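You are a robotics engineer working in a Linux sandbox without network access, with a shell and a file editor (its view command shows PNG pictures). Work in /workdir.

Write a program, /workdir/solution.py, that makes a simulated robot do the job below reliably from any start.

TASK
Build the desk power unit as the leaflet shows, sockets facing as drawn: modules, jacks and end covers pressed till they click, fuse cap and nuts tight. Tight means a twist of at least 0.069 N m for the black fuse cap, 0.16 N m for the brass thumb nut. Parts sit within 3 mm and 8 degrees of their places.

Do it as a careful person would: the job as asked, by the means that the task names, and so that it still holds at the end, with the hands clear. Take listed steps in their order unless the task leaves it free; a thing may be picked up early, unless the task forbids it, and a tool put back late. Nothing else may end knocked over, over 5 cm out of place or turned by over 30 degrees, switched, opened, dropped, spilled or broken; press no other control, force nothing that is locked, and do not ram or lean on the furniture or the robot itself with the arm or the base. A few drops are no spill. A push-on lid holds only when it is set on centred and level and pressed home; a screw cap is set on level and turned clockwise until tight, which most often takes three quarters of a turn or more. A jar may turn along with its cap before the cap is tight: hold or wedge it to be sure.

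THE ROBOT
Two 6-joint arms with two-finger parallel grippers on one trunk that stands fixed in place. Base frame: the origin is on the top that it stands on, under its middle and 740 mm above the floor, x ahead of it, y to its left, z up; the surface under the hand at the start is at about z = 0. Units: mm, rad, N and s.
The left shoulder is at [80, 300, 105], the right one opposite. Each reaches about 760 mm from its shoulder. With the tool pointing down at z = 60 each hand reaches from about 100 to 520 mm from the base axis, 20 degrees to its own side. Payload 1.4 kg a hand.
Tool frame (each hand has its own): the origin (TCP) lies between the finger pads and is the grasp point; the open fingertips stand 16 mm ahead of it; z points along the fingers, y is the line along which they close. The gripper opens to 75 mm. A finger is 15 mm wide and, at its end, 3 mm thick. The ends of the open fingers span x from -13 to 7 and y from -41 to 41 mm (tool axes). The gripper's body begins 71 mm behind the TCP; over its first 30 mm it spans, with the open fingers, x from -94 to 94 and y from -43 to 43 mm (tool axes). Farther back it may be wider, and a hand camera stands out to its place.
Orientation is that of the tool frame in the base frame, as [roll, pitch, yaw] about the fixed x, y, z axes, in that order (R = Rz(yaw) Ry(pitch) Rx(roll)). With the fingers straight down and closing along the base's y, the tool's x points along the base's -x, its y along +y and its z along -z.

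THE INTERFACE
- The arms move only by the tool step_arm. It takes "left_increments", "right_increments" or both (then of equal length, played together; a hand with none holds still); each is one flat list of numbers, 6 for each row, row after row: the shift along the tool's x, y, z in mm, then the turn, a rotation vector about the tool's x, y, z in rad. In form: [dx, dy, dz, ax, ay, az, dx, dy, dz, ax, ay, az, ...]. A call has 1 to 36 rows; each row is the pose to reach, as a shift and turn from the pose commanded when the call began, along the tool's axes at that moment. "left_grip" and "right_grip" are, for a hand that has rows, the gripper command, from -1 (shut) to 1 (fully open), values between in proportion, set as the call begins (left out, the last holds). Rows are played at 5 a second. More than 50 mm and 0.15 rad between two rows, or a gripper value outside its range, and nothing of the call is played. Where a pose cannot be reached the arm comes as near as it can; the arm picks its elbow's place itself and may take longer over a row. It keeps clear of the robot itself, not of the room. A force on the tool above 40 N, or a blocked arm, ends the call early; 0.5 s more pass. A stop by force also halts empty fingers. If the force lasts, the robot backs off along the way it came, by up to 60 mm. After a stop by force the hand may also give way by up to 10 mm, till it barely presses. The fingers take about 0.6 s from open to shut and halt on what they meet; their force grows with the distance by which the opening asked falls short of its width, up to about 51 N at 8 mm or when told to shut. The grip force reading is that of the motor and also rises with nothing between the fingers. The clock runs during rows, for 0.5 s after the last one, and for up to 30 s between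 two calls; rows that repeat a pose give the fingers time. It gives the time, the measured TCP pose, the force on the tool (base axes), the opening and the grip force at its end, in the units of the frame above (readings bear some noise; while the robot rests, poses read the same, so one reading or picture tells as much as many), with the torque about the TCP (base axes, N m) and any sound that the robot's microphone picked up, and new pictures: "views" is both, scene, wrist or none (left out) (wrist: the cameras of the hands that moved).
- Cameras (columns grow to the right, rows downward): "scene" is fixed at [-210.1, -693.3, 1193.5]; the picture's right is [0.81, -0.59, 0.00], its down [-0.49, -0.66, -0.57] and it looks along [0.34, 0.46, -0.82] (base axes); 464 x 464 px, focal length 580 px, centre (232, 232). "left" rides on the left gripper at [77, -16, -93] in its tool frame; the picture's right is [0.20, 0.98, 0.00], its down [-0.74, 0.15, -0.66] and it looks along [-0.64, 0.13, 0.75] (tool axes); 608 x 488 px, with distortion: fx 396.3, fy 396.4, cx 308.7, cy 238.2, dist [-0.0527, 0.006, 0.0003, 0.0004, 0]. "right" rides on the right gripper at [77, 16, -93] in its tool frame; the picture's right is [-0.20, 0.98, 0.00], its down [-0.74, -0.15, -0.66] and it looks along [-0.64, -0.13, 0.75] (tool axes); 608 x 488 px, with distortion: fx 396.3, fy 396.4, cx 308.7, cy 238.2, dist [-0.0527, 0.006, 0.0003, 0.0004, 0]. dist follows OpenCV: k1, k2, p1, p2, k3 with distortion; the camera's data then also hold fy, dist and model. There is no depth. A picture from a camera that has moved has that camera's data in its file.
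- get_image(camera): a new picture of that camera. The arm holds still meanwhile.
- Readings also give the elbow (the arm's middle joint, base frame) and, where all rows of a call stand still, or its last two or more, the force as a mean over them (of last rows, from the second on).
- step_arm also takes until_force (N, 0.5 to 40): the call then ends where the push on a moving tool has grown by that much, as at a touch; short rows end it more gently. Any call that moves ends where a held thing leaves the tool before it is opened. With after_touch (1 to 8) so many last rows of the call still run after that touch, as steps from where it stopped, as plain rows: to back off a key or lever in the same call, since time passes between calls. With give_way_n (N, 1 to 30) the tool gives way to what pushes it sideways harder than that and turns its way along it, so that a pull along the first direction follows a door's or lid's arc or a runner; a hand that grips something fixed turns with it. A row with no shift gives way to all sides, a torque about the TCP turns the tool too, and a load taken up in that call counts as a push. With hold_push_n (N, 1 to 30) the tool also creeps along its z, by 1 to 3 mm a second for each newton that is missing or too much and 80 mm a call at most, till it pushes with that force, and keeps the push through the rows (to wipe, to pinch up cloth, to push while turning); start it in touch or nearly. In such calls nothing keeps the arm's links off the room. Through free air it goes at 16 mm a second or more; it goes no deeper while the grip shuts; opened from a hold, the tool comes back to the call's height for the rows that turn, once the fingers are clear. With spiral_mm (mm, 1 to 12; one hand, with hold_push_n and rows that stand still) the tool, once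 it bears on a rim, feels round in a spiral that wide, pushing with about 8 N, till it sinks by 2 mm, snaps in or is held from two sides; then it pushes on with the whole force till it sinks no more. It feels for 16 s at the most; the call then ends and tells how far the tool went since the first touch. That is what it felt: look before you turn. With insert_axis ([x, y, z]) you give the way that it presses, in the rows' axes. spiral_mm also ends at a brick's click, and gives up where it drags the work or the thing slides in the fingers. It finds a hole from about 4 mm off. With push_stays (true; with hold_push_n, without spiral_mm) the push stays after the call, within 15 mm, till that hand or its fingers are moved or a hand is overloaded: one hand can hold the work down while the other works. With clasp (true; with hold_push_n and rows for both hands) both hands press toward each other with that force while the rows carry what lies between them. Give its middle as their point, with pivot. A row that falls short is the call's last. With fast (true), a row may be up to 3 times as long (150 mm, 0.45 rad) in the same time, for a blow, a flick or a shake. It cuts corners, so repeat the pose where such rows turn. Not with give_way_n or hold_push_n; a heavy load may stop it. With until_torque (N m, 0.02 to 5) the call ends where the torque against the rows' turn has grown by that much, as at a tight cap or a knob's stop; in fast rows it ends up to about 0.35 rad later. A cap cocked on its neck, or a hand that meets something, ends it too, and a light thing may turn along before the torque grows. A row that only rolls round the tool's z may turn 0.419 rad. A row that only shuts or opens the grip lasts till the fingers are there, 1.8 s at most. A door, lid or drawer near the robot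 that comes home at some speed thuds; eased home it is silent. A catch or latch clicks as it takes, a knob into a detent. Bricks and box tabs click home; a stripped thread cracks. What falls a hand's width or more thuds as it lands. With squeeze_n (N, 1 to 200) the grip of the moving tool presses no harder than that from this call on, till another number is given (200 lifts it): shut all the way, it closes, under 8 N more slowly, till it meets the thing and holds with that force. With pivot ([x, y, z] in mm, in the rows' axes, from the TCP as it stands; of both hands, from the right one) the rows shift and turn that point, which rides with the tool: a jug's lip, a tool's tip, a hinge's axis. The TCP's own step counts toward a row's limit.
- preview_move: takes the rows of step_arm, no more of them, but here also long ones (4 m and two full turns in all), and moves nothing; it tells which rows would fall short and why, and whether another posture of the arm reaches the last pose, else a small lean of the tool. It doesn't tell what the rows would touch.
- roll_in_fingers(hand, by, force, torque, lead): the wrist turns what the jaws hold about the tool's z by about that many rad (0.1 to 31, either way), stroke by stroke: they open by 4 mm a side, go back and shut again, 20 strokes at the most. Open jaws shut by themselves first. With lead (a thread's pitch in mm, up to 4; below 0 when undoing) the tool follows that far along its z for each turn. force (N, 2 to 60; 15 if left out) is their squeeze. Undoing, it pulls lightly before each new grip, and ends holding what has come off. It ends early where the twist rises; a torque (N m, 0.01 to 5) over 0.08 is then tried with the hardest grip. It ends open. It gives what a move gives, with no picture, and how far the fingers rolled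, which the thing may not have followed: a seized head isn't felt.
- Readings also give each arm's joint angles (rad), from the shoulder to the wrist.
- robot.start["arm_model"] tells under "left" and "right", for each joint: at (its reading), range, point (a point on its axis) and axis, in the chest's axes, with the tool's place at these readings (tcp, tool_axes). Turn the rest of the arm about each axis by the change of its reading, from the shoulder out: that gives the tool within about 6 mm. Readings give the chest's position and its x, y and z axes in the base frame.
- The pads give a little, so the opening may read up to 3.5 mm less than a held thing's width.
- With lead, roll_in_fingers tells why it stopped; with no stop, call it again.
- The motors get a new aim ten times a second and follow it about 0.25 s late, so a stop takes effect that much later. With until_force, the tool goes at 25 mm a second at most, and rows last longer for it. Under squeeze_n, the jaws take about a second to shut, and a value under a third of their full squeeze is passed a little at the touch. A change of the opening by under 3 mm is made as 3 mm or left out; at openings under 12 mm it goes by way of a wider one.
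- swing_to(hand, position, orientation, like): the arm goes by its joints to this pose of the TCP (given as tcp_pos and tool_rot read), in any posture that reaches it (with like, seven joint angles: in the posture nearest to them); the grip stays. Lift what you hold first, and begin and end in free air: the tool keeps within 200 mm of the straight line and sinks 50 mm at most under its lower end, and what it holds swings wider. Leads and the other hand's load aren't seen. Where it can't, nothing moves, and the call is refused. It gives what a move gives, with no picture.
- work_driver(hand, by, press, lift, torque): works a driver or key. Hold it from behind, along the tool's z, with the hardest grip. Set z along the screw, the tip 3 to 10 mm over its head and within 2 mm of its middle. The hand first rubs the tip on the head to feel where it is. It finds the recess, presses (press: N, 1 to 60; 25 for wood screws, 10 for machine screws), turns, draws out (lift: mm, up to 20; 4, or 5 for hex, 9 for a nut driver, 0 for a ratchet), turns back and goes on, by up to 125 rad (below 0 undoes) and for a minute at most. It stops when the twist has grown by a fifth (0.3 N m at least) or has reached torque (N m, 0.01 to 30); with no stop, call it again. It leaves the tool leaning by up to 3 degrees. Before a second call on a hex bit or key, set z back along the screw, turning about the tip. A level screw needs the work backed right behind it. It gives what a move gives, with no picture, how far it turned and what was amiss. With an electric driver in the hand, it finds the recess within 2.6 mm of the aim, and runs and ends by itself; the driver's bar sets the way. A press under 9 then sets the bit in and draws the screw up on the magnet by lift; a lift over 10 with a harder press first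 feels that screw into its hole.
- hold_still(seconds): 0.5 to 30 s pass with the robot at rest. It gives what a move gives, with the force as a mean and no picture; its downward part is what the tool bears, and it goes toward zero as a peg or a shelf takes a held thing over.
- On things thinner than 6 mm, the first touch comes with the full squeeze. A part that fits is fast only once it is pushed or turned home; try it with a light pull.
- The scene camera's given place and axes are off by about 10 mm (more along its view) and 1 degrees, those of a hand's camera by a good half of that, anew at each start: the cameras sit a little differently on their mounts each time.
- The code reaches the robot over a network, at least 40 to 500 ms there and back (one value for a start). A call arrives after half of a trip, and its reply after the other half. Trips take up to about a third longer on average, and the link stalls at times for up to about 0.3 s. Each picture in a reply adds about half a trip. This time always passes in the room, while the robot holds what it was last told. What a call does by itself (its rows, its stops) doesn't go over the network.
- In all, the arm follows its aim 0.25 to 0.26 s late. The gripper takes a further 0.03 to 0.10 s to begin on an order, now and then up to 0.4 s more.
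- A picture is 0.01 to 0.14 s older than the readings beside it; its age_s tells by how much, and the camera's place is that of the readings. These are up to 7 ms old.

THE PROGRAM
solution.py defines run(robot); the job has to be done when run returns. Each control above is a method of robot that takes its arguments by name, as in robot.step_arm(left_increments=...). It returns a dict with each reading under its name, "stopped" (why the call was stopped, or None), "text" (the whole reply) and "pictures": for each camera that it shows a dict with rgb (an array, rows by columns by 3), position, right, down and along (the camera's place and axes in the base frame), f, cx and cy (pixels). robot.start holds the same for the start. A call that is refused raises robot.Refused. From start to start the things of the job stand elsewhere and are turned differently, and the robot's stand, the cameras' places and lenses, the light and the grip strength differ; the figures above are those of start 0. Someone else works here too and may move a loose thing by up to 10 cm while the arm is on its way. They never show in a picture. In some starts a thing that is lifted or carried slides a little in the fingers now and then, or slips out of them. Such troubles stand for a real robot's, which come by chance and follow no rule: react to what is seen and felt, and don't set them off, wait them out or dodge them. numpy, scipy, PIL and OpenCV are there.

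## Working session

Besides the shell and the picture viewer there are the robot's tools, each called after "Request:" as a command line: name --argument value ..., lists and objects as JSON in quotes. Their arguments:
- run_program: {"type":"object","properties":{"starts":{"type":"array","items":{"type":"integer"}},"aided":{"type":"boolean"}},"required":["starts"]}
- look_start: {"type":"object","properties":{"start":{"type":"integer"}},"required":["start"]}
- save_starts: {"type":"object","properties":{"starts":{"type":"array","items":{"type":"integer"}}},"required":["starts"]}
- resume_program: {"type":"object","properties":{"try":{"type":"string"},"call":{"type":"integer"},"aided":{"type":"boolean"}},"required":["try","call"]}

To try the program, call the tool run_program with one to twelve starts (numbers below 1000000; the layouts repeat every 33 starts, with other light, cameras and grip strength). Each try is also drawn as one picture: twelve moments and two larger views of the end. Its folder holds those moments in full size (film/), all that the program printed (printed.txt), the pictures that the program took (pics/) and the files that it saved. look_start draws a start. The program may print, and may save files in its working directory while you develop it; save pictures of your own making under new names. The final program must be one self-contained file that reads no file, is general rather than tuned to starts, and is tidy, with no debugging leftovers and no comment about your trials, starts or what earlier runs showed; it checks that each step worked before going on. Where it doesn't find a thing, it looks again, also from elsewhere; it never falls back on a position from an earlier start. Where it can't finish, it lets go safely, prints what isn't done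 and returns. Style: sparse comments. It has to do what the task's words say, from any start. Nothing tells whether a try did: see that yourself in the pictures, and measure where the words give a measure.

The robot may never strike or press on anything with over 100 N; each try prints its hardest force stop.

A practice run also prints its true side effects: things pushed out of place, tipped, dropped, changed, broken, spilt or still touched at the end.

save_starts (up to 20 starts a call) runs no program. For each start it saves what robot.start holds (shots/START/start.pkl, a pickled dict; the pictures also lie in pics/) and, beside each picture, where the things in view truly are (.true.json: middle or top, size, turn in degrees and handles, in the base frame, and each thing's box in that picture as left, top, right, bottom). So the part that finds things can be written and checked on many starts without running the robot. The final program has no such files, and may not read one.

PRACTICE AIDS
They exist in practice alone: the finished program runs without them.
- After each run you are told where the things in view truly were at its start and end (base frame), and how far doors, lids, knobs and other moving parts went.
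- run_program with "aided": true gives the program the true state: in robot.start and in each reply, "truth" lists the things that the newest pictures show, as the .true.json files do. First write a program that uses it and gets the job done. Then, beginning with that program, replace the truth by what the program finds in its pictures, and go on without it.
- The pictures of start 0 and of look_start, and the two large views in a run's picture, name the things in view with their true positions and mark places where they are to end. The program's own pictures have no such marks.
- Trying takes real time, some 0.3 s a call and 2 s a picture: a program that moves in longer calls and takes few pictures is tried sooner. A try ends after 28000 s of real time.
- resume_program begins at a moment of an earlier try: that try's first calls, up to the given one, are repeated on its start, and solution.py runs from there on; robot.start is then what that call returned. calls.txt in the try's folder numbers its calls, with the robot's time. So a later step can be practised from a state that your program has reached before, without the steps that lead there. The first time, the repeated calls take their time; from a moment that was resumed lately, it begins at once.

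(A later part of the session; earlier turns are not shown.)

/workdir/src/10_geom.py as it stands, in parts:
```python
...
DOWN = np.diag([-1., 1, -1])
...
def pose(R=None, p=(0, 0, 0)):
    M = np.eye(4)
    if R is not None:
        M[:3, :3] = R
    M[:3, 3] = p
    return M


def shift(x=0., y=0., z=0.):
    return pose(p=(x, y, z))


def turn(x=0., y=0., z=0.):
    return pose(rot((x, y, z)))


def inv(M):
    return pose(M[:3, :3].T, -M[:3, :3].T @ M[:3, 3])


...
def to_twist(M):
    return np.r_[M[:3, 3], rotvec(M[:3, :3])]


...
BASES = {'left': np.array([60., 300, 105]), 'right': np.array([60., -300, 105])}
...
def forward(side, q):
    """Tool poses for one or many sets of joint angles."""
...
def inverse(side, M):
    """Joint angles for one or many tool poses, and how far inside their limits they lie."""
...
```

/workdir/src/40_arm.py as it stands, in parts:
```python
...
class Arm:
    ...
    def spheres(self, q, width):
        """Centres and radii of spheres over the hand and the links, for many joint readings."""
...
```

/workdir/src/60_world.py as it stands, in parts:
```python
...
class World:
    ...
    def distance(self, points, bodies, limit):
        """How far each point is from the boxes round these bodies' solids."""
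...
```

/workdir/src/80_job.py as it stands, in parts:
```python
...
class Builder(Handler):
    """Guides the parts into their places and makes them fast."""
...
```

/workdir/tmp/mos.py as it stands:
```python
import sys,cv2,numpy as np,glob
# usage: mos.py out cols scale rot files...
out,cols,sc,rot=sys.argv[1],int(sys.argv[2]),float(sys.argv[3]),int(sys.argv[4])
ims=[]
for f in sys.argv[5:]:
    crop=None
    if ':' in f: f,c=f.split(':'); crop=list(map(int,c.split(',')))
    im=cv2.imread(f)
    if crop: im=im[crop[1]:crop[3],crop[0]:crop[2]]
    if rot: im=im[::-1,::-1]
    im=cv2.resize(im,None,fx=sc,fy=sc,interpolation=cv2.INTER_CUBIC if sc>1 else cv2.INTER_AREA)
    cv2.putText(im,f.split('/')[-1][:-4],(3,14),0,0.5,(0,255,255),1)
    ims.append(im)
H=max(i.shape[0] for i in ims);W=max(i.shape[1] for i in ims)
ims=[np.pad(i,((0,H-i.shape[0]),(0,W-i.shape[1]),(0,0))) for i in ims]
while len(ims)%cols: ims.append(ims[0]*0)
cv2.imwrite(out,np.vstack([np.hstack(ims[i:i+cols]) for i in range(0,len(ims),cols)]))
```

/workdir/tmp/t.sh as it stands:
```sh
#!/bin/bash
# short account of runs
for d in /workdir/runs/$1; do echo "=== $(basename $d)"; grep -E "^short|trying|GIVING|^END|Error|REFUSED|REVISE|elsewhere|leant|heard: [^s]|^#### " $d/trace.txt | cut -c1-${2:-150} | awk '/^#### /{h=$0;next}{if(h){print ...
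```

```bash
cd /workdir; tmp/t.sh '018*'; grep -n "^####\|checkpoint" runs/018_start11/trace.txt; sed -n '/STEP 13/,/STEP 15/p' runs/018_start11/trace.txt | grep -v " look \| load " | cut -c1-190
```

```text
=== 018_start11
#### STEP 14 fuse cap
      2 trying again: the fuse cap does not go in
#### STEP 17 thumb nut
      8 trying again: the right hand does not get down to the thumb nut
GIVING UP the right hand does not get down to the thumb nut
END built 17 t=1594.5
2:#### STEP 11 orange jack
50:== checkpoint 323 step 11 t=845.5 cpu=5 mem=137
51:#### STEP 12 purple jack
112:== checkpoint 357 step 12 t=933.8 cpu=10 mem=140
113:#### STEP 13 fuse
157:== checkpoint 381 step 13 t=987.5 cpu=15 mem=140
158:#### STEP 14 fuse cap
417:== checkpoint 509 step 14 t=1233.2 cpu=33 mem=140
418:#### STEP 15 fascia frame
452:== checkpoint 523 step 15 t=1265.2 cpu=37 mem=140
453:#### STEP 16 thumb nut
562:== checkpoint 611 step 16 t=1543.9 cpu=48 mem=140
563:#### STEP 17 thumb nut
#### STEP 13 fuse
 take fuse at [ 424. -176.   21.] up 1.0 right tilt 0 w 6 cost 2.7 via [[140.0, -60.0]]
  358 travel l [260. 300. 120.] miss [-0.4  0.1 -0. ]
  359 travel r [ 423. -175.   82.] miss [-1.   0.7  0.1]
  359 inspect fuse True [-0.   -0.01  0.    0.    0.   -0.54] fuse 1.17
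  360 glide [ 424.7 -175.7   41. ] miss [0.7 0.2 1. ] [ 0.1 -0.1 -0.2] F [0.4, 0.0, 1.2]
  361 glide [ 422.6 -176.5   39.2] miss [-1.4 -0.6 -0.8] [ 0.2  0.1 -0.1] F [2.9, 0.9, 0.0]
  362 glide [ 424.8 -175.8   40.3] miss [0.8 0.1 0.3] [ 0.2 -0.2 -0.2] F [-3.1, -1.5, -0.5]
  363 wait (5, 0) {'squeeze_n': 15} moved [-0.4  0.6  0.2] gap 5.5 11.2 F [-0.8, 0.4, 0.0]
  364 glide [ 425.4 -175.4   84.9] miss [ 1.  -0.2 -0.6] [ 0.  -0.  -0.1] F [-0.4, 0.3, -1.0]
 put [140. -60.   0.] up 1.0 tipped 0 tilt -0
  365 travel r [140. -60.  76.] miss [ 0.1 -0.1  1.1]
  366 glide [139.9 -59.5  35.7] miss [-0.2  0.2  0.5] [0.2 0.  0.4] F [0.6, 0.2, 1.0]
  368 glide [140.7 -60.   79.4] miss [ 0.4 -0.2 -1. ] [-0.1 -0.1 -0. ] F [0.2, -0.3, -2.1]
 take fuse at [140. -60.  16.] up 1.0 left tilt 0 w 6 cost 0.0 via []
  369 travel r [ 260. -301.  120.] miss [ 0.3 -0.8 -0.2]
  370 travel l [140. -60.  78.] miss [-0.2 -0.   1.2]
  370 inspect fuse True [-0.   -0.01  0.    0.    0.   -0.92] fuse 0.85
  371 glide [140.1 -60.7  35.8] miss [ 0.4 -0.3  1. ] [0.  0.  0.1] F [0.2, -0.2, 1.5]
  372 wait (5, 0) {'squeeze_n': 15} moved [-0.2  0.7 -0.7] gap 5.5 17.1 F [0.9, 0.8, -0.5]
  373 glide [140.6 -60.6  78.4] miss [ 0.6 -0.6 -1.8] [ 0.  -0.1  0. ] F [0.3, -0.1, -1.7]
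  374 travel l [284. 294. 103.] miss [-0.9  0.7  0.1]
  374 sight [-0.3 -1.4 41.5] tilt [-0.   0.3]
  375 glide [284.8 293.5  89.9] miss [-0.3  0.2 -0.3] [-0.   0.4  0.1] F [-1.6, 0.1, 0.6]
  375 sight [-0.1 -0.9 28. ] tilt [0.1 0.2]
  376 glide [284.5 293.3  88.7] miss [-0.8 -0.1 -0.1] [0.2 0.3 0.2] F [-1.2, 0.1, 0.0]
  377 glide [285.  293.2  88.8] miss [-0.4 -0.2  0.1] [-0.  -0.   0.2] F [2.3, -0.5, 0.6]
  378 glide [285.2 293.5  82.6] miss [-0.2  0.1  0.4] [-0.  -0.2  0.3] F [0.2, -0.6, 1.1]
  378 sight [-0.1 -0.4 20.5] tilt [0.3 0.2]
  379 glide [285.3 293.6  69.4] miss [-0.1  0.2  0.5] [ 0.2 -0.2 -0. ] F [0.3, -0.8, 0.5]
  381 glide [288.1 294.   93.4] miss [ 0.8  0.1 -0.7] [-0.  -0.   0.1] F [1.7, 0.1, -1.4]
  381 HEIGHT fuse 1.6 sup 0.92 slack [-0.1  0.1  0.3  0.2  0.1  0.1] unit 0.86 [285.2 147.8 -90. ]
== checkpoint 381 step 13 t=987.5 cpu=15 mem=140
#### STEP 14 fuse cap
 take fuse cap at [ 404. -246.   10.] up 1.0 right tilt 0 w 21 cost 1.2 via [[140.0, -60.0]]
  382 travel l [261. 300. 120.] miss [ 1.1  0.3 -0. ]
  383 travel r [ 405. -246.   68.] miss [ 0.3 -0.7  1.4]
  383 inspect fuse cap True [ 0.   -0.01  0.    0.    0.   -1.68] fuse cap 1.23
  384 glide [ 405.3 -245.7   24.6] miss [0.8 0.  0. ] [0.1 0.  0.4] F [-0.7, -0.4, 0.6]
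  385 wait (5, 0) {'squeeze_n': 30} moved [-0.9 -0.1 -0.7] gap 20.0 27.2 F [-1.3, -0.9, 0.5]
  386 glide [ 405.2 -245.5   67.1] miss [ 0.9  0.3 -1.8] [ 0.   0.2 -0. ] F [0.6, -0.5, -0.5]
 put [140. -60.   0.] up 1.0 tipped 0 tilt -0
  387 travel r [139. -60.  63.] miss [-0.4 -0.  -0.4]
  388 glide [139.6 -60.2  23.9] miss [-0.  -0.5  0.3] [0.3 0.1 0.4] F [0.5, -1.4, 1.2]
  390 glide [139.7 -60.5  67.3] miss [-0.1 -0.  -1.3] [ 0.  -0.   0.1] F [-0.7, -0.3, -1.8]
 take fuse cap at [140. -60.  10.] up 1.0 left tilt 0 w 21 cost 0.1 via []
  391 travel r [ 260. -301.  120.] miss [ 0.  -0.9 -0.3]
  392 travel l [139. -60.  69.] miss [-0.5  0.1  2.2]
  392 inspect fuse cap True [-0.01  0.01  0.    0.    0.    3.61] fuse cap 1.29
  393 glide [140.3 -60.6  24.6] miss [ 0.5  0.2 -0. ] [0.1 0.  0. ] F [0.6, 0.9, 1.3]
  394 wait (5, 0) {'squeeze_n': 30} moved [ 0.1  0.2 -0.2] gap 20.0 26.7 F [0.5, 0.3, -0.5]
  395 glide [139.9 -60.6  67.5] miss [-0.5 -0.3 -1.8] [-0. -0. -0.] F [-0.1, -0.5, -1.6]
  396 travel l [284. 295.  92.] miss [-1.  -0.5 -0.4]
  396 sight [-0.8 -0.9 22. ] tilt [-0.2  1.1]
  397 glide [284.4 295.9  78.6] miss [-1.4  0.5 -0.6] [ 0.  -0.   0.2] F [1.9, 0.4, 0.3]
  397 sight [-0.6 -1.4  8.6] tilt [-0.2 -0. ]
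  398 glide [285.4 296.2  78.4] miss [-0.9  0.7 -0.8] [ 0.  -0.2  0.3] F [-1.8, 1.7, 0.2]
  398 sight [-0.6 -0.9  8.6] tilt [-0.  0.]
  399 glide [284.5 295.4  77.2] miss [-1.6 -0.1 -0.4] [-0.2  0.2  0.4] F [-1.6, 0.2, -0.9]
  400 glide [285.  295.7  77. ] miss [-1.1  0.2 -0.6] [-0.1  0.2  0.4] F [-1.0, -0.8, -1.5]
  401 glide [286.  296.3  77.3] miss [-0.1  0.8 -0.3] [ 0.1 -0.1 -0.3] F [0.0, -1.1, 1.1]
  402 glide [286.8 295.8  77.8] miss [0.7 0.3 0.2] [ 0.1 -0.1 -0.3] F [1.9, 1.0, 0.1]
  403 glide [287.  295.1  76.3] miss [ 0.9 -0.4  3.1] [ 0.1 -0.5 -0.5] F [0.0, 2.5, 12.0]
  403 sight [-0.3  1.2  7. ] tilt [ 0.2 -0.8]
  404 glide [286.1 295.6  78.7] miss [ 1.2  0.5 -0.4] [ 0.2 -0.6 -0.1] F [-0.9, 0.0, -1.6]
  404 sight [0.  1.3 8.5] tilt [ 0.1 -0.6]
  405 glide [286.1 294.7  77.8] miss [ 1.4 -0.5  0.3] [ 0.2 -0.3  0.1] F [1.5, 0.0, 2.1]
  406 glide [285.5 295.3  77.8] miss [0.8 0.  0.3] [ 0.2 -0.3  0.1] F [1.9, 0.5, 0.4]
  407 glide [284.7 295.5  77.6] miss [-0.   0.3  0.1] [-0.1 -0.1 -0.3] F [1.1, -0.1, 0.0]
  408 glide [284.8 295.5  76.1] miss [0.1 0.3 3. ] [-0.2 -0.2 -0.4] F [-0.3, 0.6, 10.6]
  408 sight [0.2 0.2 6.9] tilt [-0.4 -0.4]
  409 glide [284.2 294.8  78.1] miss [-0.5  0.5 -0.8] [-0.2  0.3 -0.2] F [-2.2, -0.5, -1.7]
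  409 sight [0.2 1.9 7.7] tilt [-0.2  0.3]
  410 glide [284.1 294.7  78.7] miss [ 0.7  0.1 -0.3] [-0.2  0.1 -0.5] F [0.6, 1.1, 0.1]
  410 sight [0.7 0.7 9. ] tilt [-0.4  0. ]
  411 glide [283.9 295.2  78.1] miss [0.7 0.4 0.7] [-0.4  0.  -0.1] F [-0.2, 0.6, 1.2]
  412 glide [282.1 294.2  77.1] miss [-1.1 -0.6 -0.3] [-0.1 -0.  -0.2] F [2.3, 1.2, 1.2]
  413 glide [282.5 294.1  76.9] miss [-0.8 -0.7 -0.5] [-0.1 -0.  -0.2] F [-1.6, 0.0, -0.4]
  414 glide [282.5 294.1  77. ] miss [-0.7 -0.7 -0.4] [-0.1 -0.  -0.2] F [-1.3, 0.2, 0.1]
  415 glide [282.8 294.3  75.9] miss [-0.5 -0.5  2.9] [-0.2  0.2 -0.2] F [-3.2, 1.4, 10.5]
  415 sight [ 1.8 -0.4  7.3] tilt [-0.4 -0.1]
  416 glide [284.4 294.5  78.6] miss [ 0.5 -0.7 -0.1] [-0.1  0.1 -0. ] F [-2.8, 0.1, -0.7]
  416 sight [1.  1.1 8.2] tilt [0.1 0.2]
  417 glide [284.7 295.1  77.4] miss [ 0.6 -0.  -0. ] [0.  0.2 0.4] F [3.3, -0.2, 0.9]
  418 glide [284.5 295.2  77.5] miss [0.4 0.  0.1] [0.1 0.1 0.1] F [2.1, -0.9, 0.9]
  419 glide [284.4 294.8  76.5] miss [ 0.3 -0.3  3.5] [-0.2 -0.1 -0.1] F [1.9, 1.0, 10.8]
  419 sight [1.2 1.1 7.1] tilt [-0.2  0.1]
  420 glide [284.3 296.3  79.2] miss [0.3 0.2 0.2] [ 0.  -0.1  0.2] F [0.0, -0.6, 0.2]
  420 sight [0.1 0.9 8.9] tilt [ 0.1 -0.1]
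  421 glide [283.6 295.8  77.7] miss [-0.4 -0.4  0.3] [ 0.1 -0.1  0.2] F [1.4, -0.6, 1.3]
  422 glide [283.7 296.3  77.7] miss [-0.3  0.1  0.2] [ 0.   0.  -0.2] F [-1.7, -1.2, -0.4]
  423 glide [283.9 296.6  76.1] miss [-0.1  0.5  3.1] [-0.1 -0.1 -0.3] F [-0.3, 0.5, 10.9]
  423 sight [-1.5  0.7  7.1] tilt [ 0.  -0.3]
  424 glide [283.7 296.7  78.7] miss [ 0.3  0.3 -0.2] [-0.  -0.1 -0.1] F [-0.7, 0.9, -1.1]
  424 sight [-1.9  0.5  8.2] tilt [0.3 0. ]
  425 glide [283.8 297.5  77.8] miss [0.3 1.2 0.2] [ 0.3  0.  -0.1] F [0.8, 0.1, -0.1]
  426 glide [283.7 296.8  78. ] miss [0.2 0.5 0.4] [ 0.3  0.  -0.2] F [1.4, 0.5, 1.2]
  427 glide [283.9 296.9  77. ] miss [ 0.3  0.6 -0.6] [ 0.1  0.2 -0.1] F [0.1, -0.5, 0.4]
  428 glide [283.6 296.6  76.9] miss [ 0.   0.3 -0.7] [ 0.1  0.2 -0.3] F [1.4, 0.2, 0.1]
  429 glide [283.1 295.6  76.3] miss [-0.4 -0.7  3.1] [-0.2 -0.1 -0. ] F [1.0, 2.5, 13.0]
  429 sight [-0.7 -0.4  7. ] tilt [-0.3 -0.1]
  430 glide [282.9 295.6  78.7] miss [ 0.2 -0.3 -0.2] [-0.3 -0.1  0.2] F [-1.0, -0.2, -0.8]
  430 sight [ 0.2 -0.7  8.5] tilt [-0.4 -0.1]
  431 glide [282.6 295.6  77.7] miss [-0.  -0.3  0.3] [-0.4 -0.1  0.3] F [-0.4, -0.4, 0.8]
  432 glide [282.2 295.4  76.1] miss [-0.5 -0.5  3.1] [-0.4 -0.3  0.1] F [0.7, 0.6, 10.7]
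  432 sight [ 0.5 -0.9  7. ] tilt [-0.5 -0.2]
  433 glide [282.7 294.9  78.8] miss [ 0.  -0.2 -0.1] [-0.3  0.1  0.2] F [-2.4, 0.0, -0.9]
  433 sight [ 0.7 -0.8  8.4] tilt [-0.4  0.1]
  434 glide [283.2 294.3  77.3] miss [ 0.5 -0.8 -0.2] [-0.1 -0.1  0.1] F [1.4, 0.6, -0.2]
  435 glide [282.8 294.7  77.5] miss [ 0.  -0.5  0. ] [-0.1 -0.2  0.2] F [0.9, 0.6, 0.5]
  436 glide [282.5 294.3  76. ] miss [-0.2 -0.8  2.9] [-0.1 -0.2  0.1] F [-1.3, 0.6, 10.6]
  436 sight [ 1.4 -0.7  7. ] tilt [ 0.1 -0.5]
trying again: the fuse cap does not go in
  438 glide [282.3 293.6 110.7] miss [-0.3 -0.3 -0.6] [-0.1  0.1 -0. ] F [-1.7, 0.6, -3.2]
  439 wait () {'views': 'wrist'} moved [ 0.1 -0.1  0.1] gap 20.0 26.2 F [-0.2, 0.5, -0.3]
  440 travel l [283. 296.  93.] miss [-0.9  0.6  0.7]
  440 sight [-1.   0.4 23. ] tilt [-0.1  0.7]
  441 glide [284.6 295.2  80.2] miss [ 1.1 -0.   1.1] [ 0.1  0.  -0.1] F [-1.0, 0.4, 0.4]
  441 sight [-0.7  0.7 10.3] tilt [ 0.1 -0.1]
  442 glide [284.5 294.7  78.3] miss [ 1.  -0.5  0.8] [ 0.1 -0.1 -0.1] F [-0.5, 1.8, 1.2]
  443 glide [283.3 295.1  77.1] miss [-0.3 -0.2 -0.3] [ 0.2  0.  -0. ] F [2.1, 0.3, 0.8]
  444 glide [282.7 295.1  75.9] miss [-0.8 -0.2  2.9] [-0.1 -0.2  0. ] F [0.0, 1.0, 11.6]
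  444 sight [ 0.8 -0.4  6.9] tilt [-0.1 -0.4]
  445 glide [283.6 295.3  78.5] miss [ 0.2 -0.1 -0.4] [-0.1 -0.3  0.1] F [-1.0, -1.9, -0.9]
  445 sight [0.8 0.2 8.5] tilt [-0.3 -0.3]
  446 glide [283.4 295.2  77.6] miss [-0.  -0.1  0.3] [-0.4 -0.2  0.2] F [-2.2, -0.5, -0.5]
  447 glide [283.3 294.8  76.2] miss [-0.1 -0.5  3.2] [-0.5 -0.2  0.2] F [-0.3, 0.8, 11.1]
  447 sight [0.3 0.  7. ] tilt [-0.6 -0.3]
  448 glide [283.7 294.4  78.7] miss [ 0.4 -0.1 -0.1] [-0.2 -0.3 -0. ] F [-1.1, 0.8, -1.7]
  448 sight [0.2 0.6 8.6] tilt [-0.1 -0.2]
  449 glide [283.4 293.9  77.4] miss [ 0.  -0.5  0.1] [-0.2 -0.1  0.2] F [0.0, 0.8, 0.9]
  450 glide [283.4 293.9  75.9] miss [ 0.1 -0.6  2.9] [-0.2 -0.3  0.2] F [0.3, 1.2, 10.5]
  450 sight [2.1 0.  6.9] tilt [-0.1 -0.2]
  451 glide [283.9 294.6  78.8] miss [-0.2 -0.3 -0.2] [-0.1 -0.2  0.2] F [-1.9, 0.2, -0.9]
  451 sight [1.4 0.6 8.4] tilt [ 0. -0.]
  452 glide [284.2 294.5  77.1] miss [ 0.1 -0.6 -0.4] [0.  0.1 0.1] F [-0.6, -1.0, 0.9]
  453 glide [284.2 294.5  77.1] miss [ 0.1 -0.6 -0.4] [0.  0.1 0.1] F [-1.1, -1.3, 0.8]
  454 glide [284.3 295.   77. ] miss [ 0.2 -0.1 -0.5] [0.  0.1 0.1] F [-1.8, -0.6, 0.0]
  455 glide [284.2 295.4  76.3] miss [0.2 0.4 3.3] [-0.  -0.2  0. ] F [0.6, -0.1, 9.8]
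  455 sight [-0.1  1.1  7. ] tilt [ 0.  -0.3]
  456 glide [284.8 296.6  79.3] miss [0.7 0.8 0.4] [-0.2 -0.4  0.2] F [-1.1, -2.0, -1.2]
  456 sight [-0.9  1.5  9. ] tilt [-0.  -0.4]
  457 glide [284.8 296.   78.2] miss [0.7 0.1 0.8] [-0.  -0.4  0.1] F [-0.5, -0.3, 0.7]
  458 glide [283.4 295.6  77.4] miss [-0.7 -0.3 -0. ] [-0.1 -0.2 -0.1] F [-1.4, -1.1, -0.5]
  459 glide [284.1 296.7  77.3] miss [ 0.   0.8 -0.1] [ 0.1  0.2 -0.1] F [-1.6, -1.5, -1.4]
  460 glide [284.4 295.7  77.3] miss [ 0.2 -0.2 -0.2] [ 0.1  0.2 -0.3] F [-2.3, 0.1, -0.5]
  461 glide [284.4 295.4  76. ] miss [ 0.3 -0.5  2.9] [ 0.1  0.2 -0.3] F [1.8, 2.6, 11.1]
  461 sight [-1.3  1.   7. ] tilt [-0.   0.1]
  462 glide [284.  296.1  78.7] miss [ 0.4 -0.  -0.2] [-0.3 -0.1  0.2] F [0.2, 0.3, -0.7]
  462 sight [-0.8  0.3  8.3] tilt [-0.2  0. ]
  463 glide [284.  296.1  78.2] miss [ 0.4 -0.   0.7] [-0.2  0.   0.3] F [-0.8, 1.0, -1.5]
  464 glide [283.6 296.5  77.8] miss [0.  0.4 0.3] [-0.1 -0.1  0. ] F [2.1, 1.0, 0.3]
  465 glide [283.1 296.2  76. ] miss [-0.6  0.1  3. ] [-0.2 -0.1  0. ] F [0.8, 1.8, 9.8]
  465 sight [-0.5 -0.3  6.8] tilt [-0.2 -0.2]
  466 glide [282.8 295.5  78.7] miss [ 0.1 -0.2 -0.3] [-0.3 -0.2  0.2] F [-1.3, 0.3, -2.0]
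  466 sight [-0.3 -0.7  8.3] tilt [-0.3 -0.2]
  467 glide [283.3 295.1  76.9] miss [ 0.4 -0.6 -0.6] [-0.3  0.2  0.1] F [-1.9, 0.3, -0.8]
  468 glide [282.7 295.9  77.3] miss [-0.1  0.2 -0.2] [-0.1  0.   0.1] F [1.7, 0.4, 0.9]
  469 glide [282.7 295.9  75.8] miss [-0.2  0.2  2.7] [-0.2 -0.   0.1] F [0.2, 0.5, 10.9]
  469 sight [-0.2 -0.9  6.9] tilt [-0.2 -0.1]
  470 glide [283.1 295.2  78.7] miss [ 0.3  0.4 -0.2] [-0.2 -0.4  0.1] F [-1.8, -0.3, -0.8]
  470 sight [-0.1 -0.2  8.6] tilt [-0.3 -0.3]
  471 glide [282.9 295.5  77.6] miss [0.1 0.7 0.2] [ 0.2 -0.1 -0. ] F [-0.6, 1.4, 0.8]
  472 glide [282.8 295.   77.2] miss [ 0.   0.1 -0.2] [ 0.2 -0.1 -0. ] F [0.0, 1.0, 0.2]
  473 glide [282.4 294.7  75.9] miss [-0.4 -0.1  2.9] [ 0.1 -0.3 -0. ] F [-0.1, 1.7, 12.5]
  473 sight [ 0.3 -0.9  7.1] tilt [-0.  -0.4]
trying again: the fuse cap does not go in
  475 glide [283.  295.2 111. ] miss [ 0.5  0.5 -0.7] [0.  0.2 0.1] F [1.1, 0.7, 0.4]
  476 wait () {'views': 'wrist'} moved [0. 0. 0.] gap 20.0 26.1 F [1.4, -0.8, 0.1]
  477 travel l [282. 296.  93.] miss [-1.   0.6  0.7]
  477 sight [-0.9  0.1 23.1] tilt [0.1 0.6]
  478 glide [282.4 294.9  79.4] miss [-0.7 -0.1  0.4] [ 0.2 -0.3 -0.1] F [-2.6, 1.0, 0.1]
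  478 sight [-0.9 -0.9  9.6] tilt [ 0.  -0.2]
  479 glide [283.  295.   78.3] miss [-0.2 -0.   0.7] [-0.  -0.2  0.1] F [0.6, 1.3, 1.8]
  480 glide [282.4 294.9  77.2] miss [-0.8 -0.1 -0.4] [-0.  -0.1 -0. ] F [-1.8, -0.4, 0.3]
  481 glide [282.4 294.9  77.2] miss [-0.8 -0.1 -0.4] [-0.  -0.1 -0. ] F [-1.1, 0.5, -0.5]
  482 glide [282.9 295.2  77. ] miss [-0.3  0.2 -0.6] [-0.1  0.   0.1] F [-1.9, 1.1, -0.5]
  483 glide [283.1 295.4  73.9] miss [-0.1  0.4  0.7] [0.  0.1 0.1] F [-2.5, -0.4, 3.0]
  483 sight [0.3 0.4 4.2] tilt [ 0.1 -0.1]
  484 twist arc 248 tq 0.10 turned -206 False M [ 0.07 -0.12  0.03] F [ 1.5 -0.6  0. ] lag [ 0.9 -1.1 -0.5  0.3  0.4 -0.5]
  486 glide [282.6 293.6  97.7] miss [ 0.9 -0.4 -0.3] [-0.  -0.2 -0.1] F [0.0, -0.7, -1.6]
  486 HEIGHT fuse cap 2.1 sup 0.9 slack [ 0.1  0.7  0.2  0.2 -0.1  0.3] unit 0.92 [283.7 147.6 -89.8]
  487 travel l [284. 292.  88.] miss [ 0.5 -1.2  0.4]
  487 HEIGHT fuse cap 3.1 sup 0.92 slack [-0.4 -0.8 -0.2 -0.6 -0.1  0. ] unit 0.87 [283.3 147.3 -89.7]
  488 glide [284.  292.7  75. ] miss [ 0.8 -0.2  0. ] [-0.   0.4 -0.1] F [0.3, 0.9, 1.1]
  489 wait (4, 0) {'squeeze_n': 22.35} moved [ 0.4  0.3 -0.5] gap 20.2 18.1 F [-1.4, 0.0, -0.3]
  490 twist arc 248 tq 0.10 turned -207 False M [ 0.   -0.14  0.02] F [ 1.5 -0.4  0.9] lag [ 0.1 -0.6  0.5  0.4 -0.1 -0.7]
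  491 wait (3, np.float64(32.866064652273664)) {} moved [0.8 0.1 0.8] gap 33.2 0.0 F [0.6, 0.4, 0.4]
  492 HEIGHT fuse cap 2.2 sup 0.92 slack [-0.2 -0.7 -0.8 -0.5 -0.1  0.1] unit 0.87 [283.4 147.3 -89.7]
  493 glide [284.  292.9  74.5] miss [0.8 0.1 0.4] [ 0.  -0.2 -0.1] F [-0.1, -0.8, 1.1]
  494 wait (4, 0) {'squeeze_n': 22.35} moved [ 0.3  0.3 -0.4] gap 20.0 21.2 F [2.6, 0.2, 0.2]
  495 twist arc 248 tq 0.10 turned -206 False M [0.03 0.01 0.05] F [ 0.5 -0.8  0.4] lag [ 0.2 -0.5  0.1  0.2  0.1 -0.5]
  496 wait (3, np.float64(32.866064652273664)) {} moved [ 0.2 -0.1 -0. ] gap 33.0 0.0 F [-1.5, 0.3, -0.6]
  497 HEIGHT fuse cap 1.0 sup 0.93 slack [-0.3 -1.  -0.3 -0.5 -0.1 -0.1] unit 0.87 [283.3 147.3 -89.8]
  498 glide [283.8 291.9  73. ] miss [ 0.5 -0.9  0.2] [-0.1 -0.  -0.4] F [-1.0, 0.1, 1.5]
  499 wait (4, 0) {'squeeze_n': 22.35} moved [ 0.7  0.4 -0.6] gap 20.0 21.8 F [2.0, 1.2, 0.6]
   [500] stopped in row 6 (left hand): the torque grew by the amount asked; the commanded pose is now the measured one
  501 twist arc 248 tq 0.10 turned -46 True M [0.05 0.08 0.24] F [-2.8 -0.6  1.6] lag [ 0.3 -1.4 -0.1  0.4  0.4 -2.3]
  502 wait (3, np.float64(32.866064652273664)) {} moved [-0.7  0.8  0.1] gap 33.2 0.0 F [-2.1, -1.0, -0.4]
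  503 HEIGHT fuse cap 1.0 sup 0.92 slack [-0.5 -0.9 -0.3 -0.5 -0.  -0.1] unit 0.86 [283.2 147.2 -89.8]
  504 glide [283.  292.5  72.4] miss [-0.2 -0.2 -0.5] [-0.1  0.1 -0.3] F [3.6, 1.1, 1.5]
  505 wait (4, 0) {'squeeze_n': 22.35} moved [0.8 0.8 0.2] gap 20.0 22.0 F [2.7, 0.8, -0.2]
   [506] stopped in row 3 (left hand): the torque grew by the amount asked; the commanded pose is now the measured one
  507 twist arc 56 tq 0.10 turned -20 True M [0.04 0.05 0.23] F [ 1.5 -0.2  2.9] lag [-0.1 -1.1 -0.3  0.1 -0.  -1.5]
  508 wait (3, np.float64(32.866064652273664)) {} moved [0.  0.1 0.1] gap 33.2 0.0 F [-1.3, -0.9, -0.5]
  509 glide [283.  293.1 101.3] miss [-0.9  0.  -1. ] [ 0.  -0.  -0.4] F [0.6, 0.0, -1.2]
== checkpoint 509 step 14 t=1233.2 cpu=33 mem=140
#### STEP 15 fascia frame
```

```bash
cd /workdir; sed -n '/STEP 15/,$p' runs/018_start11/trace.txt | grep -v " look \| load \|wait (3" | cut -c1-150 | sed -n '1,48p;84,128p'; python3 tmp/mos.py tmp/m.png 3 0.8 0 runs/018_start11/v{408,447,483,523,611,613}.jpg 2>&1 | tail -1; ls runs/018_start11/v6*
```

```text
#### STEP 15 fascia frame
 take fascia frame at [380. 161.   8.] up 1.0 left tilt 0 w 58 cost 0.1 via []
  510 travel l [379. 161.  62.] miss [-1.4 -0.5  0.7]
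  510 inspect fascia frame True [-0.01 -0.    0.    0.    0.    0.  ] fascia frame 1.3
  511 glide [379.1 161.3  19.4] miss [-1.  -0.2  0.2] [ 0.  -0.3 -0.3] F [-0.5, 0.5, 2.2]
  512 wait (5, 0) {'squeeze_n': 30} moved [ 0.  -0.4 -0.4] gap 57.8 28.7 F [2.6, -1.3, 3.0]
  513 glide [377.9 160.5  61.4] miss [-1.3 -0.4 -2.6] [-0.1 -0.1 -0.3] F [0.6, 0.2, -2.7]
  514 travel l [281. 146.  86.] miss [-1.4 -0.8 -1.4]
  514 sight [ 1.2 -2.1 40.7] tilt [0.3 0.5]
  515 glide [281.6 146.   74.5] miss [-1.1 -0.8 -0.6] [-0.1  0.1 -0.2] F [-1.6, 0.7, -1.2]
  515 sight [ 1.  -1.4 27. ] tilt [-0.4 -0.1]
  516 glide [281.6 145.6  74. ] miss [-1.2 -1.1 -1.2] [-0.3 -0.1 -0.3] F [-1.1, 0.9, -1.6]
  516 sight [ 1.  -0.9 27.2] tilt [-0.4 -0.2]
  517 glide [281.8 145.9  73.9] miss [-1.  -0.8 -1.3] [-0.4 -0.2 -0.1] F [-1.3, 1.0, -2.3]
  517 sight [ 1.  -0.9 27.2] tilt [-0.4 -0.2]
  518 glide [282.1 146.   72.2] miss [-0.6 -0.7 -1.5] [-0.1  0.1 -0.1] F [-1.4, 0.6, -2.0]
  519 glide [282. 146.  73.] miss [-0.7 -0.7 -0.7] [-0.1  0.1 -0. ] F [1.0, -1.0, -0.4]
  520 glide [282. 146.  67.] miss [-0.8 -0.7 -0.2] [-0.1 -0.2  0.1] F [0.5, 0.3, 0.2]
  520 sight [ 0.8 -0.7 20.9] tilt [-0.1 -0.3]
  521 glide [283.  146.5  47.1] miss [ 0.2 -0.2  0.3] [-0.1 -0.4 -0.1] F [2.1, -2.1, 3.3]
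  523 glide [282.1 147.5  71.1] miss [-1.   0.6 -1.2] [0.1 0.2 0. ] F [0.5, -0.4, -1.8]
  523 HEIGHT fascia frame -1.5 sup 0.84 slack [-0.6 -0.4  0.5  0.8 -0.4  0.2] unit 0.91 [283.2 147.3 -89.7]
== checkpoint 523 step 15 t=1265.2 cpu=37 mem=140
#### STEP 16 thumb nut
 take thumb nut at [396. -93.   7.] up 1.0 left tilt 7 w 25 cost 1.1 via []
  524 travel l [396. -91.  65.] miss [-0.9  0.9  0.8]
  524 inspect thumb nut True [-0.02 -0.    0.    0.    0.    2.55] thumb nut 1.19
  525 glide [397.  -91.8  22.6] miss [-0.1  0.5  0.7] [ 0.2 -0.2 -0.1] F [2.1, -1.0, 1.4]
  526 wait (5, 0) {'squeeze_n': 30} moved [ 0.  -0.1 -0.3] gap 24.0 26.8 F [4.5, -2.5, 2.1]
  527 glide [396.6 -92.1  64.8] miss [-0.4 -0.2 -2.4] [ 0.5 -0.   0. ] F [-0.3, -0.3, -2.6]
  528 travel l [280. 347.  92.] miss [-1.1  0.1  0.5]
  528 sight [-1.4 -0.6 25.5] tilt [0.1 1.1]
  529 glide [279.4 346.8  78.4] miss [-0.9 -0.1 -0.2] [ 0.3  0.1 -0.1] F [2.3, 1.0, 0.0]
  529 sight [-0.  -1.5 11.3] tilt [0.4 0.1]
  530 glide [278.9 346.8  77.9] miss [-1.4 -0.  -0.5] [ 0.4  0.1 -0.2] F [2.2, 0.2, -0.6]
  530 sight [-0.  -1.5 11.4] tilt [0.4 0. ]
  531 glide [278.8 347.7  78.3] miss [-1.6  0.8 -0.2] [ 0.3 -0.   0. ] F [0.5, -0.4, -0.1]
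  531 sight [-0.1 -1.3 11.5] tilt [0.2 0. ]
  532 glide [278.9 347.3  77.5] miss [-1.3  0.3  0.6] [ 0.3 -0.  -0.2] F [-0.7, -1.3, -0.6]
  533 glide [279.4 347.7  76.6] miss [-0.8  0.7 -0.3] [ 0.3 -0.  -0.2] F [-1.6, -0.7, -1.6]
  534 glide [280.1 347.4  76.8] miss [-0.1  0.4 -0. ] [-0.2 -0.1  0.1] F [-1.2, -1.0, 0.5]
  535 glide [280.5 346.   73.1] miss [ 0.4 -1.1  1.6] [-0.3 -0.2 -0.1] F [-2.2, 0.8, 3.8]
  535 sight [-0.1  0.5  6.5] tilt [-0.3  0.1]
  536 twist arc 180 tq 0.10 turned -138 False M [ 0.15 -0.1   0.06] F [ 2.3 -1.1  2.5] lag [-0.3 -1.2 -1.4  0.5 -0.2 -0.9]
  538 glide [285.5 343.1  98.2] miss [0.9 0.3 0.2] [ 0.   0.1 -0.1] F [0.7, -0.3, -1.1]
  538 HEIGHT thumb nut 6.4 sup 0.9 slack [-1.6  0.3  0.4 -0.1 -0.1  0.2] unit 0.83 [283.3 147.6 -89.8]
  539 travel l [284. 344.  85.] miss [ 0.8 -0.4  0. ]
  539 HEIGHT thumb nut 6.1 sup 0.93 slack [-0.2 -0.6  0.3 -0.5 -0.2  0.5] unit 0.81 [283.2 147.4 -89.6]
  584 HEIGHT thumb nut 2.1 sup 0.93 slack [-0.3 -1.   0.7 -0.7 -0.1  0.2] unit 0.78 [283.2 147.3 -89.7]
  585 glide [282.3 345.7  66.9] miss [-0.6  1.6 -0. ] [ 0.5  0.1 -0.6] F [0.8, 1.4, 0.9]
  586 wait (4, 0) {'squeeze_n': 36.0} moved [-0.1  0.9  0.2] gap 24.0 33.4 F [0.0, -0.1, 0.1]
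  587 twist arc 176 tq 0.10 turned -141 False M [ 0.15 -0.18  0.04] F [-0.1 -2.2  0.7] lag [-1.1 -0.4 -0.1  0.1 -0.4 -0.5]
  589 HEIGHT thumb nut 1.6 sup 0.93 slack [-0.4 -0.9  0.8 -0.6 -0.2  0.2] unit 0.78 [283.2 147.3 -89.7]
  590 glide [281.5 346.3  66.3] miss [-1.3  2.1 -0. ] [ 0.6  0.2 -0.7] F [0.7, 1.4, 0.5]
  591 wait (4, 0) {'squeeze_n': 36.0} moved [ 0.4  0.3 -0.1] gap 24.0 33.3 F [-0.6, 0.6, 0.6]
  592 twist arc 176 tq 0.10 turned -141 False M [0.04 0.11 0.07] F [ 5.4 -1.   2.5] lag [-1.3  0.2 -0.  -0.  -0.3 -0.4]
  594 HEIGHT thumb nut 1.1 sup 0.9 slack [-0.4 -1.1  0.9 -0.7 -0.2  0.1] unit 0.78 [283.2 147.3 -89.7]
  595 glide [281.2 346.8  66.7] miss [-1.7  2.7  0.8] [ 0.4  0.6 -0.7] F [0.6, -0.6, 0.4]
  596 wait (4, 0) {'squeeze_n': 36.0} moved [ 0.8 -0.  -0.2] gap 23.5 34.0 F [-0.5, 0.5, -0.2]
  597 twist arc 176 tq 0.10 turned -141 False M [0.02 0.07 0.05] F [ 3.5 -0.6  5.5] lag [-1.8 -0.4 -0.1  0.  -0.4  0. ]
  599 HEIGHT thumb nut 0.7 sup 0.91 slack [-0.4 -1.   0.6 -0.6 -0.1  0.1] unit 0.78 [283.2 147.3 -89.7]
  600 glide [281.2 346.   65.9] miss [-1.7  1.9  0.3] [ 0.4  0.3 -0.9] F [-1.3, 0.0, 0.9]
  601 wait (4, 0) {'squeeze_n': 36.0} moved [ 0.7  0.3 -0.1] gap 23.5 33.8 F [1.2, 3.2, 0.7]
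   [602] stopped in row 11 (left hand): the torque grew by the amount asked; the commanded pose is now the measured one
  603 twist arc 176 tq 0.10 turned -87 True M [ 0.01 -0.02  0.35] F [-1.2  1.   4.2] lag [-1.1 -1.3 -0.4  0.1 -0.5 -3.3]
  605 HEIGHT thumb nut 0.6 sup 0.89 slack [ 0.1 -0.7  0.7 -0.6 -0.1  0.3] unit 0.80 [283.2 147.5 -89.7]
  606 glide [282.1 343.8  65.2] miss [-0.6 -0.5 -0.2] [-0.3  0.1  0. ] F [-0.5, -1.3, 0.4]
  607 wait (4, 0) {'squeeze_n': 36.0} moved [1.1 0.8 0.3] gap 23.5 33.3 F [3.1, 1.3, 0.3]
   [608] stopped in row 3 (left hand): the torque grew by the amount asked; the commanded pose is now the measured one
  609 twist arc 56 tq 0.24 turned -18 True M [-0.22  0.22  0.3 ] F [0.4 0.6 3. ] lag [ 0.6 -0.4 -0.4 -0.1  0.2 -3.1]
  611 glide [283.5 343.5  93.9] miss [ 1.3  0.3 -0.4] [-0.  -0.  -0.1] F [-0.2, -0.2, -1.7]
== checkpoint 611 step 16 t=1543.9 cpu=48 mem=140
#### STEP 17 thumb nut
 take thumb nut at [ 139. -296.    7.] up 1.0 right tilt 30 w 25 cost 2.5 via [[300.0, -280.0]]
  612 travel l [261. 300. 120.] miss [ 0.9 -0.  -0.1]
   [613] right hand out of reach, approached as far as the arm can: row 5 (row 5: the arm would meet the robot's body; short by 25.0 mm and 0.087 rad)
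  613 travel r [ 146. -295.   99.] miss [ 0.8 -0.3 37. ]
  613 inspect thumb nut True [-0.    0.    0.    0.    0.    1.93] thumb nut 1.39
   [614] right hand out of reach, approached as far as the arm can: row 1 (row 1: the arm would meet the robot's body; short by 4.0 mm and 0.017 rad)
  614 glide [ 146.6 -295.2   98.7] miss [ 1.1 -0.4 78.5] [ 0.9 -7.6 -2.2] F [1.6, -1.2, 1.2]
trying again: the right hand does not get down to the thumb nut
  616 glide [ 146.7 -294.8  103.4] miss [ 0.6  0.4 -0.7] [-0.1  0.5  0.1] F [-1.0, -0.2, -0.6]
 take thumb nut at [ 139. -296.    7.] up 1.0 right tilt 32 w 25 cost 3.2 via [[300.0, -280.0]]
  617 travel r [ 146. -299.   63.] miss [ 0.4 -0.2  1. ]
  617 inspect thumb nut True [0.01 0.01 0.   0.   0.   5.73] thumb nut 1.36
   [618] right hand out of reach, approached as far as the arm can: row 6 (row 6: the arm would meet the robot's body; short by 5.0 mm and 0.0 rad)
  618 glide [ 145.9 -297.1   25.9] miss [-0.   0.4  6. ] [ 0.1 -0.   0.1] F [0.4, 0.1, 1.2]
   [619] right hand out of reach, approached as far as the arm can: row 1 (row 1: the arm would meet the robot's body; short by 3.0 mm and 0.0 rad)
  619 glide [ 145.8 -297.2   25.9] miss [-0.1  0.3  6. ] [ 0.1 -0.   0.1] F [-0.7, -0.4, 1.3]
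   [620] right hand out of reach, approached as far as the arm can: row 1 (row 1: the arm would meet the robot's body; short by 4.0 mm and 0.0 rad)
  620 glide [ 145.8 -297.2   25.9] miss [-0.1  0.3  6. ] [ 0.1 -0.   0.1] F [-0.5, -0.5, 1.0]
   [621] right hand out of reach, approached as far as the arm can: row 1 (row 1: the arm would meet the robot's body; short by 3.0 mm and 0.0 rad)
  621 glide [ 145.8 -297.2   25.9] miss [-0.1  0.3  6. ] [ 0.1 -0.   0.1] F [-0.3, 0.2, 0.6]

runs/018_start11/v605.jpg
runs/018_start11/v613.jpg
runs/018_start11/v617.jpg
runs/018_start11/v624.jpg
runs/018_start11/v626.jpg
runs/018_start11/v628.jpg
runs/018_start11/v632.jpg
runs/018_start11/v634.jpg
runs/018_start11/v636.jpg
runs/018_start11/v640.jpg
```

```bash
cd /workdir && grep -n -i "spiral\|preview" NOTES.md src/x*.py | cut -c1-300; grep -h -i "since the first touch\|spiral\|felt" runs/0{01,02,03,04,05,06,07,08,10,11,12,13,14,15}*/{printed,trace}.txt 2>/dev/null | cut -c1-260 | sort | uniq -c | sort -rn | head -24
```

```text
(no output)
```

View /workdir/tmp/m.png

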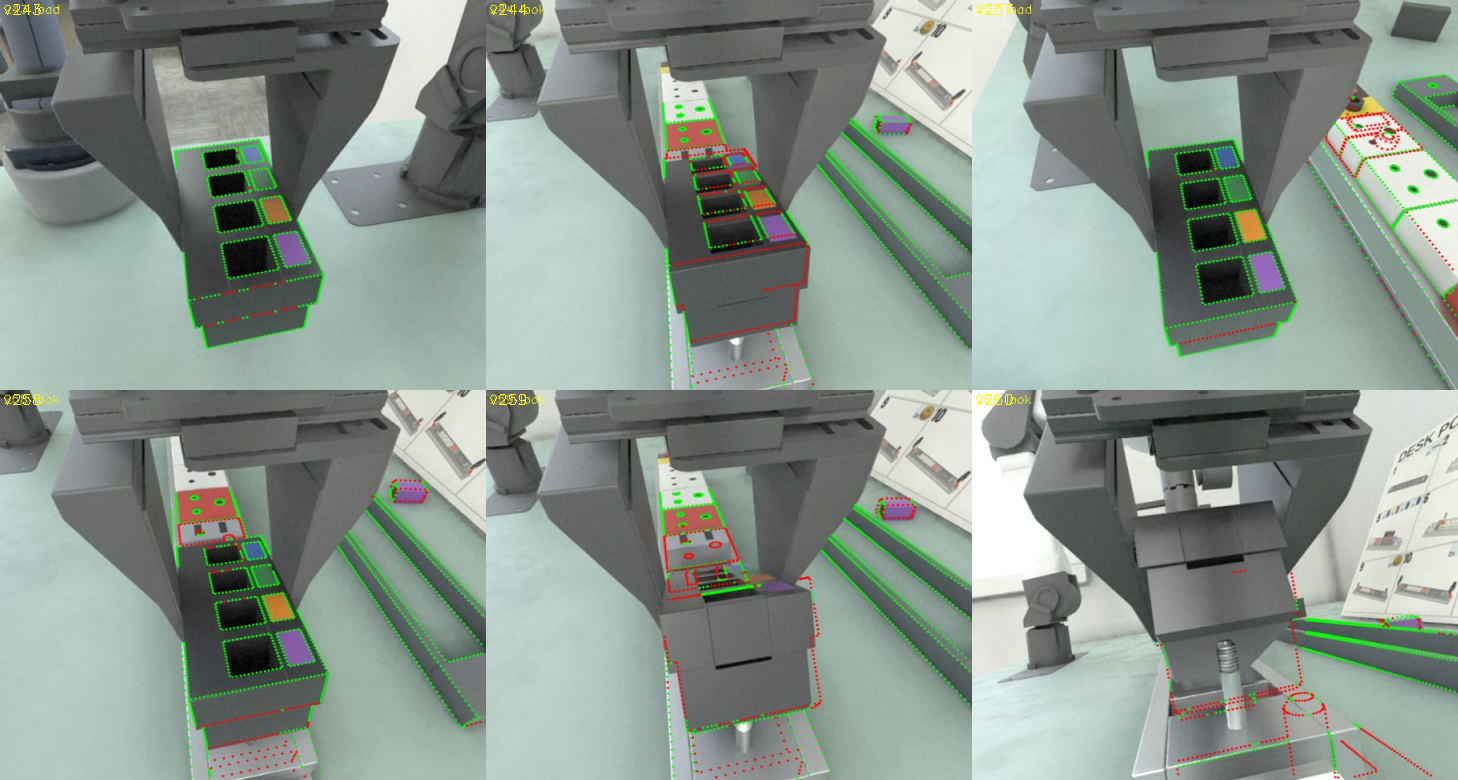

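```bash
cd /workdir && cat tmp/mos.py; ls -t tmp | head -3; cat > src/x9.py <<'EOF'


def run(robot):
    b = Builder(robot); rng = np.random.default_rng(1); out = []
    for arm in b.rig.arms:
        n = 0
        while n < 350:
            c = BASES[arm.side] * (1, 1, 0) if n % 3 else np.array([0., 0, 0])
            a, r = rng.uniform(-1.9, 1.9), rng.uniform(60, 220)
            T = shift(*c + (r * np.cos(a), r * np.sin(a), rng.choice([20, 30, 60, 100, 140]))) @ turn(z=rng.uniform(-3.2, 3.2)) @ pose(DOWN) @ turn(y=rng.uniform(-.8, .8))
            q, m = inverse(arm.side, T)
            if m < 0.06: continue
            p, rad = arm.spheres(q[None], 75)
            d = (b.world.distance(p[0], [b.world.stand], 200) - rad)[rad < 45].min()
            if not -8 < d < 45: continue
            n += 1
            way = forward(arm.side, np.linspace(arm.joints, inverse(arm.side, shift(60, 0, 50) @ T)[0], 4))[1:]
            try: r = robot.preview_move(**{arm.side + '_increments': np.concatenate([to_twist(inv(arm.read) @ M) for M in [*way, T]]).tolist()})['text']
            except robot.Refused as e: r = 'REFUSED ' + str(e)
            out.append((arm.side, T, q, d, r))
    pickle.dump(out, open('prev.pkl', 'wb'))
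    for o in out[:5]: print(round(o[3]), o[4][:400])
EOF
./mk x9
```

```text
import sys,cv2,numpy as np,glob
# usage: mos.py out cols scale rot files...
out,cols,sc,rot=sys.argv[1],int(sys.argv[2]),float(sys.argv[3]),int(sys.argv[4])
ims=[]
for f in sys.argv[5:]:
    crop=None
    if ':' in f: f,c=f.split(':'); crop=list(map(int,c.split(',')))
    im=cv2.imread(f)
    if crop: im=im[crop[1]:crop[3],crop[0]:crop[2]]
    if rot: im=im[::-1,::-1]
    im=cv2.resize(im,None,fx=sc,fy=sc,interpolation=cv2.INTER_CUBIC if sc>1 else cv2.INTER_AREA)
    cv2.putText(im,f.split('/')[-1][:-4],(3,14),0,0.5,(0,255,255),1)
    ims.append(im)
H=max(i.shape[0] for i in ims);W=max(i.shape[1] for i in ims)
ims=[np.pad(i,((0,H-i.shape[0]),(0,W-i.shape[1]),(0,0))) for i in ims]
while len(ims)%cols: ims.append(ims[0]*0)
cv2.imwrite(out,np.vstack([np.hstack(ims[i:i+cols]) for i in range(0,len(ims),cols)]))
last.txt
resume.txt
e1.py
```

Request:
resume_program --try "016_start0" --call 1

```text
start 0: the program ran to its end; ended at 98 s after 700 calls; force stops 0; side effects: none; picture: runs/019_start0/film.png
truly, at the start (base frame, mm): cartridge fuse middle [472.0, -238.0, 21.0], turned -91.0 degrees; fascia frame middle [376.0, 0.0, 9.0], turned -91.0 degrees; black switch module middle [479.0, 264.0, 11.0], turned -90.0 degrees; white socket module middle [253.0, 318.0, 20.0], turned -103.0 degrees; white socket module middle [358.0, 303.0, 20.0], turned -104.0 degrees; white socket module middle [345.0, 383.0, 20.0], turned -95.0 degrees; red socket module middle [474.0, 52.0, 20.0], turned -62.0 degrees; grey charger module middle [289.0, 504.0, 11.0], turned 1.0 degrees; black data module middle [315.0, -392.0, 20.0], turned -72.0 degrees; blue number module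 middle [624.0, -284.0, 11.0], turned 178.0 degrees; blue data jack middle [291.0, -300.0, 7.0], turned -26.0 degrees; green data jack middle [236.0, -412.0, 7.0], turned 172.0 degrees; orange data jack middle [419.0, -474.0, 7.0], turned 120.0 degrees; purple data jack middle [387.0, -279.0, 7.0], turned 28.0 degrees; black fuse cap middle [476.0, -430.0, 10.0], turned -59.0 degrees; brass thumb nut middle [546.0, -319.0, 7.0], turned -98.0 degrees
truly, at the end (base frame, mm): cartridge fuse middle [472.0, -238.0, 21.0], turned -91.0 degrees; fascia frame middle [376.0, 0.0, 9.0], turned -91.0 degrees; black switch module middle [479.0, 264.0, 11.0], turned -90.0 degrees; white socket module middle [253.0, 318.0, 20.0], turned -103.0 degrees; white socket module middle [358.0, 303.0, 20.0], turned -104.0 degrees; white socket module middle [345.0, 383.0, 20.0], turned -95.0 degrees; red socket module middle [474.0, 52.0, 20.0], turned -62.0 degrees; grey charger module middle [289.0, 504.0, 11.0], turned 1.0 degrees; black data module middle [315.0, -392.0, 20.0], turned -72.0 degrees; blue number module middle [624.0, -284.0, 11.0], turned 178.0 degrees; blue data jack middle [291.0, -300.0, 7.0], turned -26.0 degrees; green data jack middle [236.0, -412.0, 7.0], turned 172.0 degrees; orange data jack middle [419.0, -474.0, 7.0], turned 120.0 degrees; purple data jack middle [387.0, -279.0, 7.0], turned 28.0 degrees; black fuse cap middle [476.0, -430.0, 10.0], turned -59.0 degrees; brass thumb nut middle [546.0, -319.0, 7.0], turned -98.0 degrees
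8 every row is in reach
14 left hand would fall short: row 3, 4 (row 3: joint 6 at its end (1 is at the shoulder); short by 24.0 mm and 1.623 rad; no clear posture reaches the last pose from here)
21 every row is in reach
16 every row is in reach
-6 every row is in reach
```

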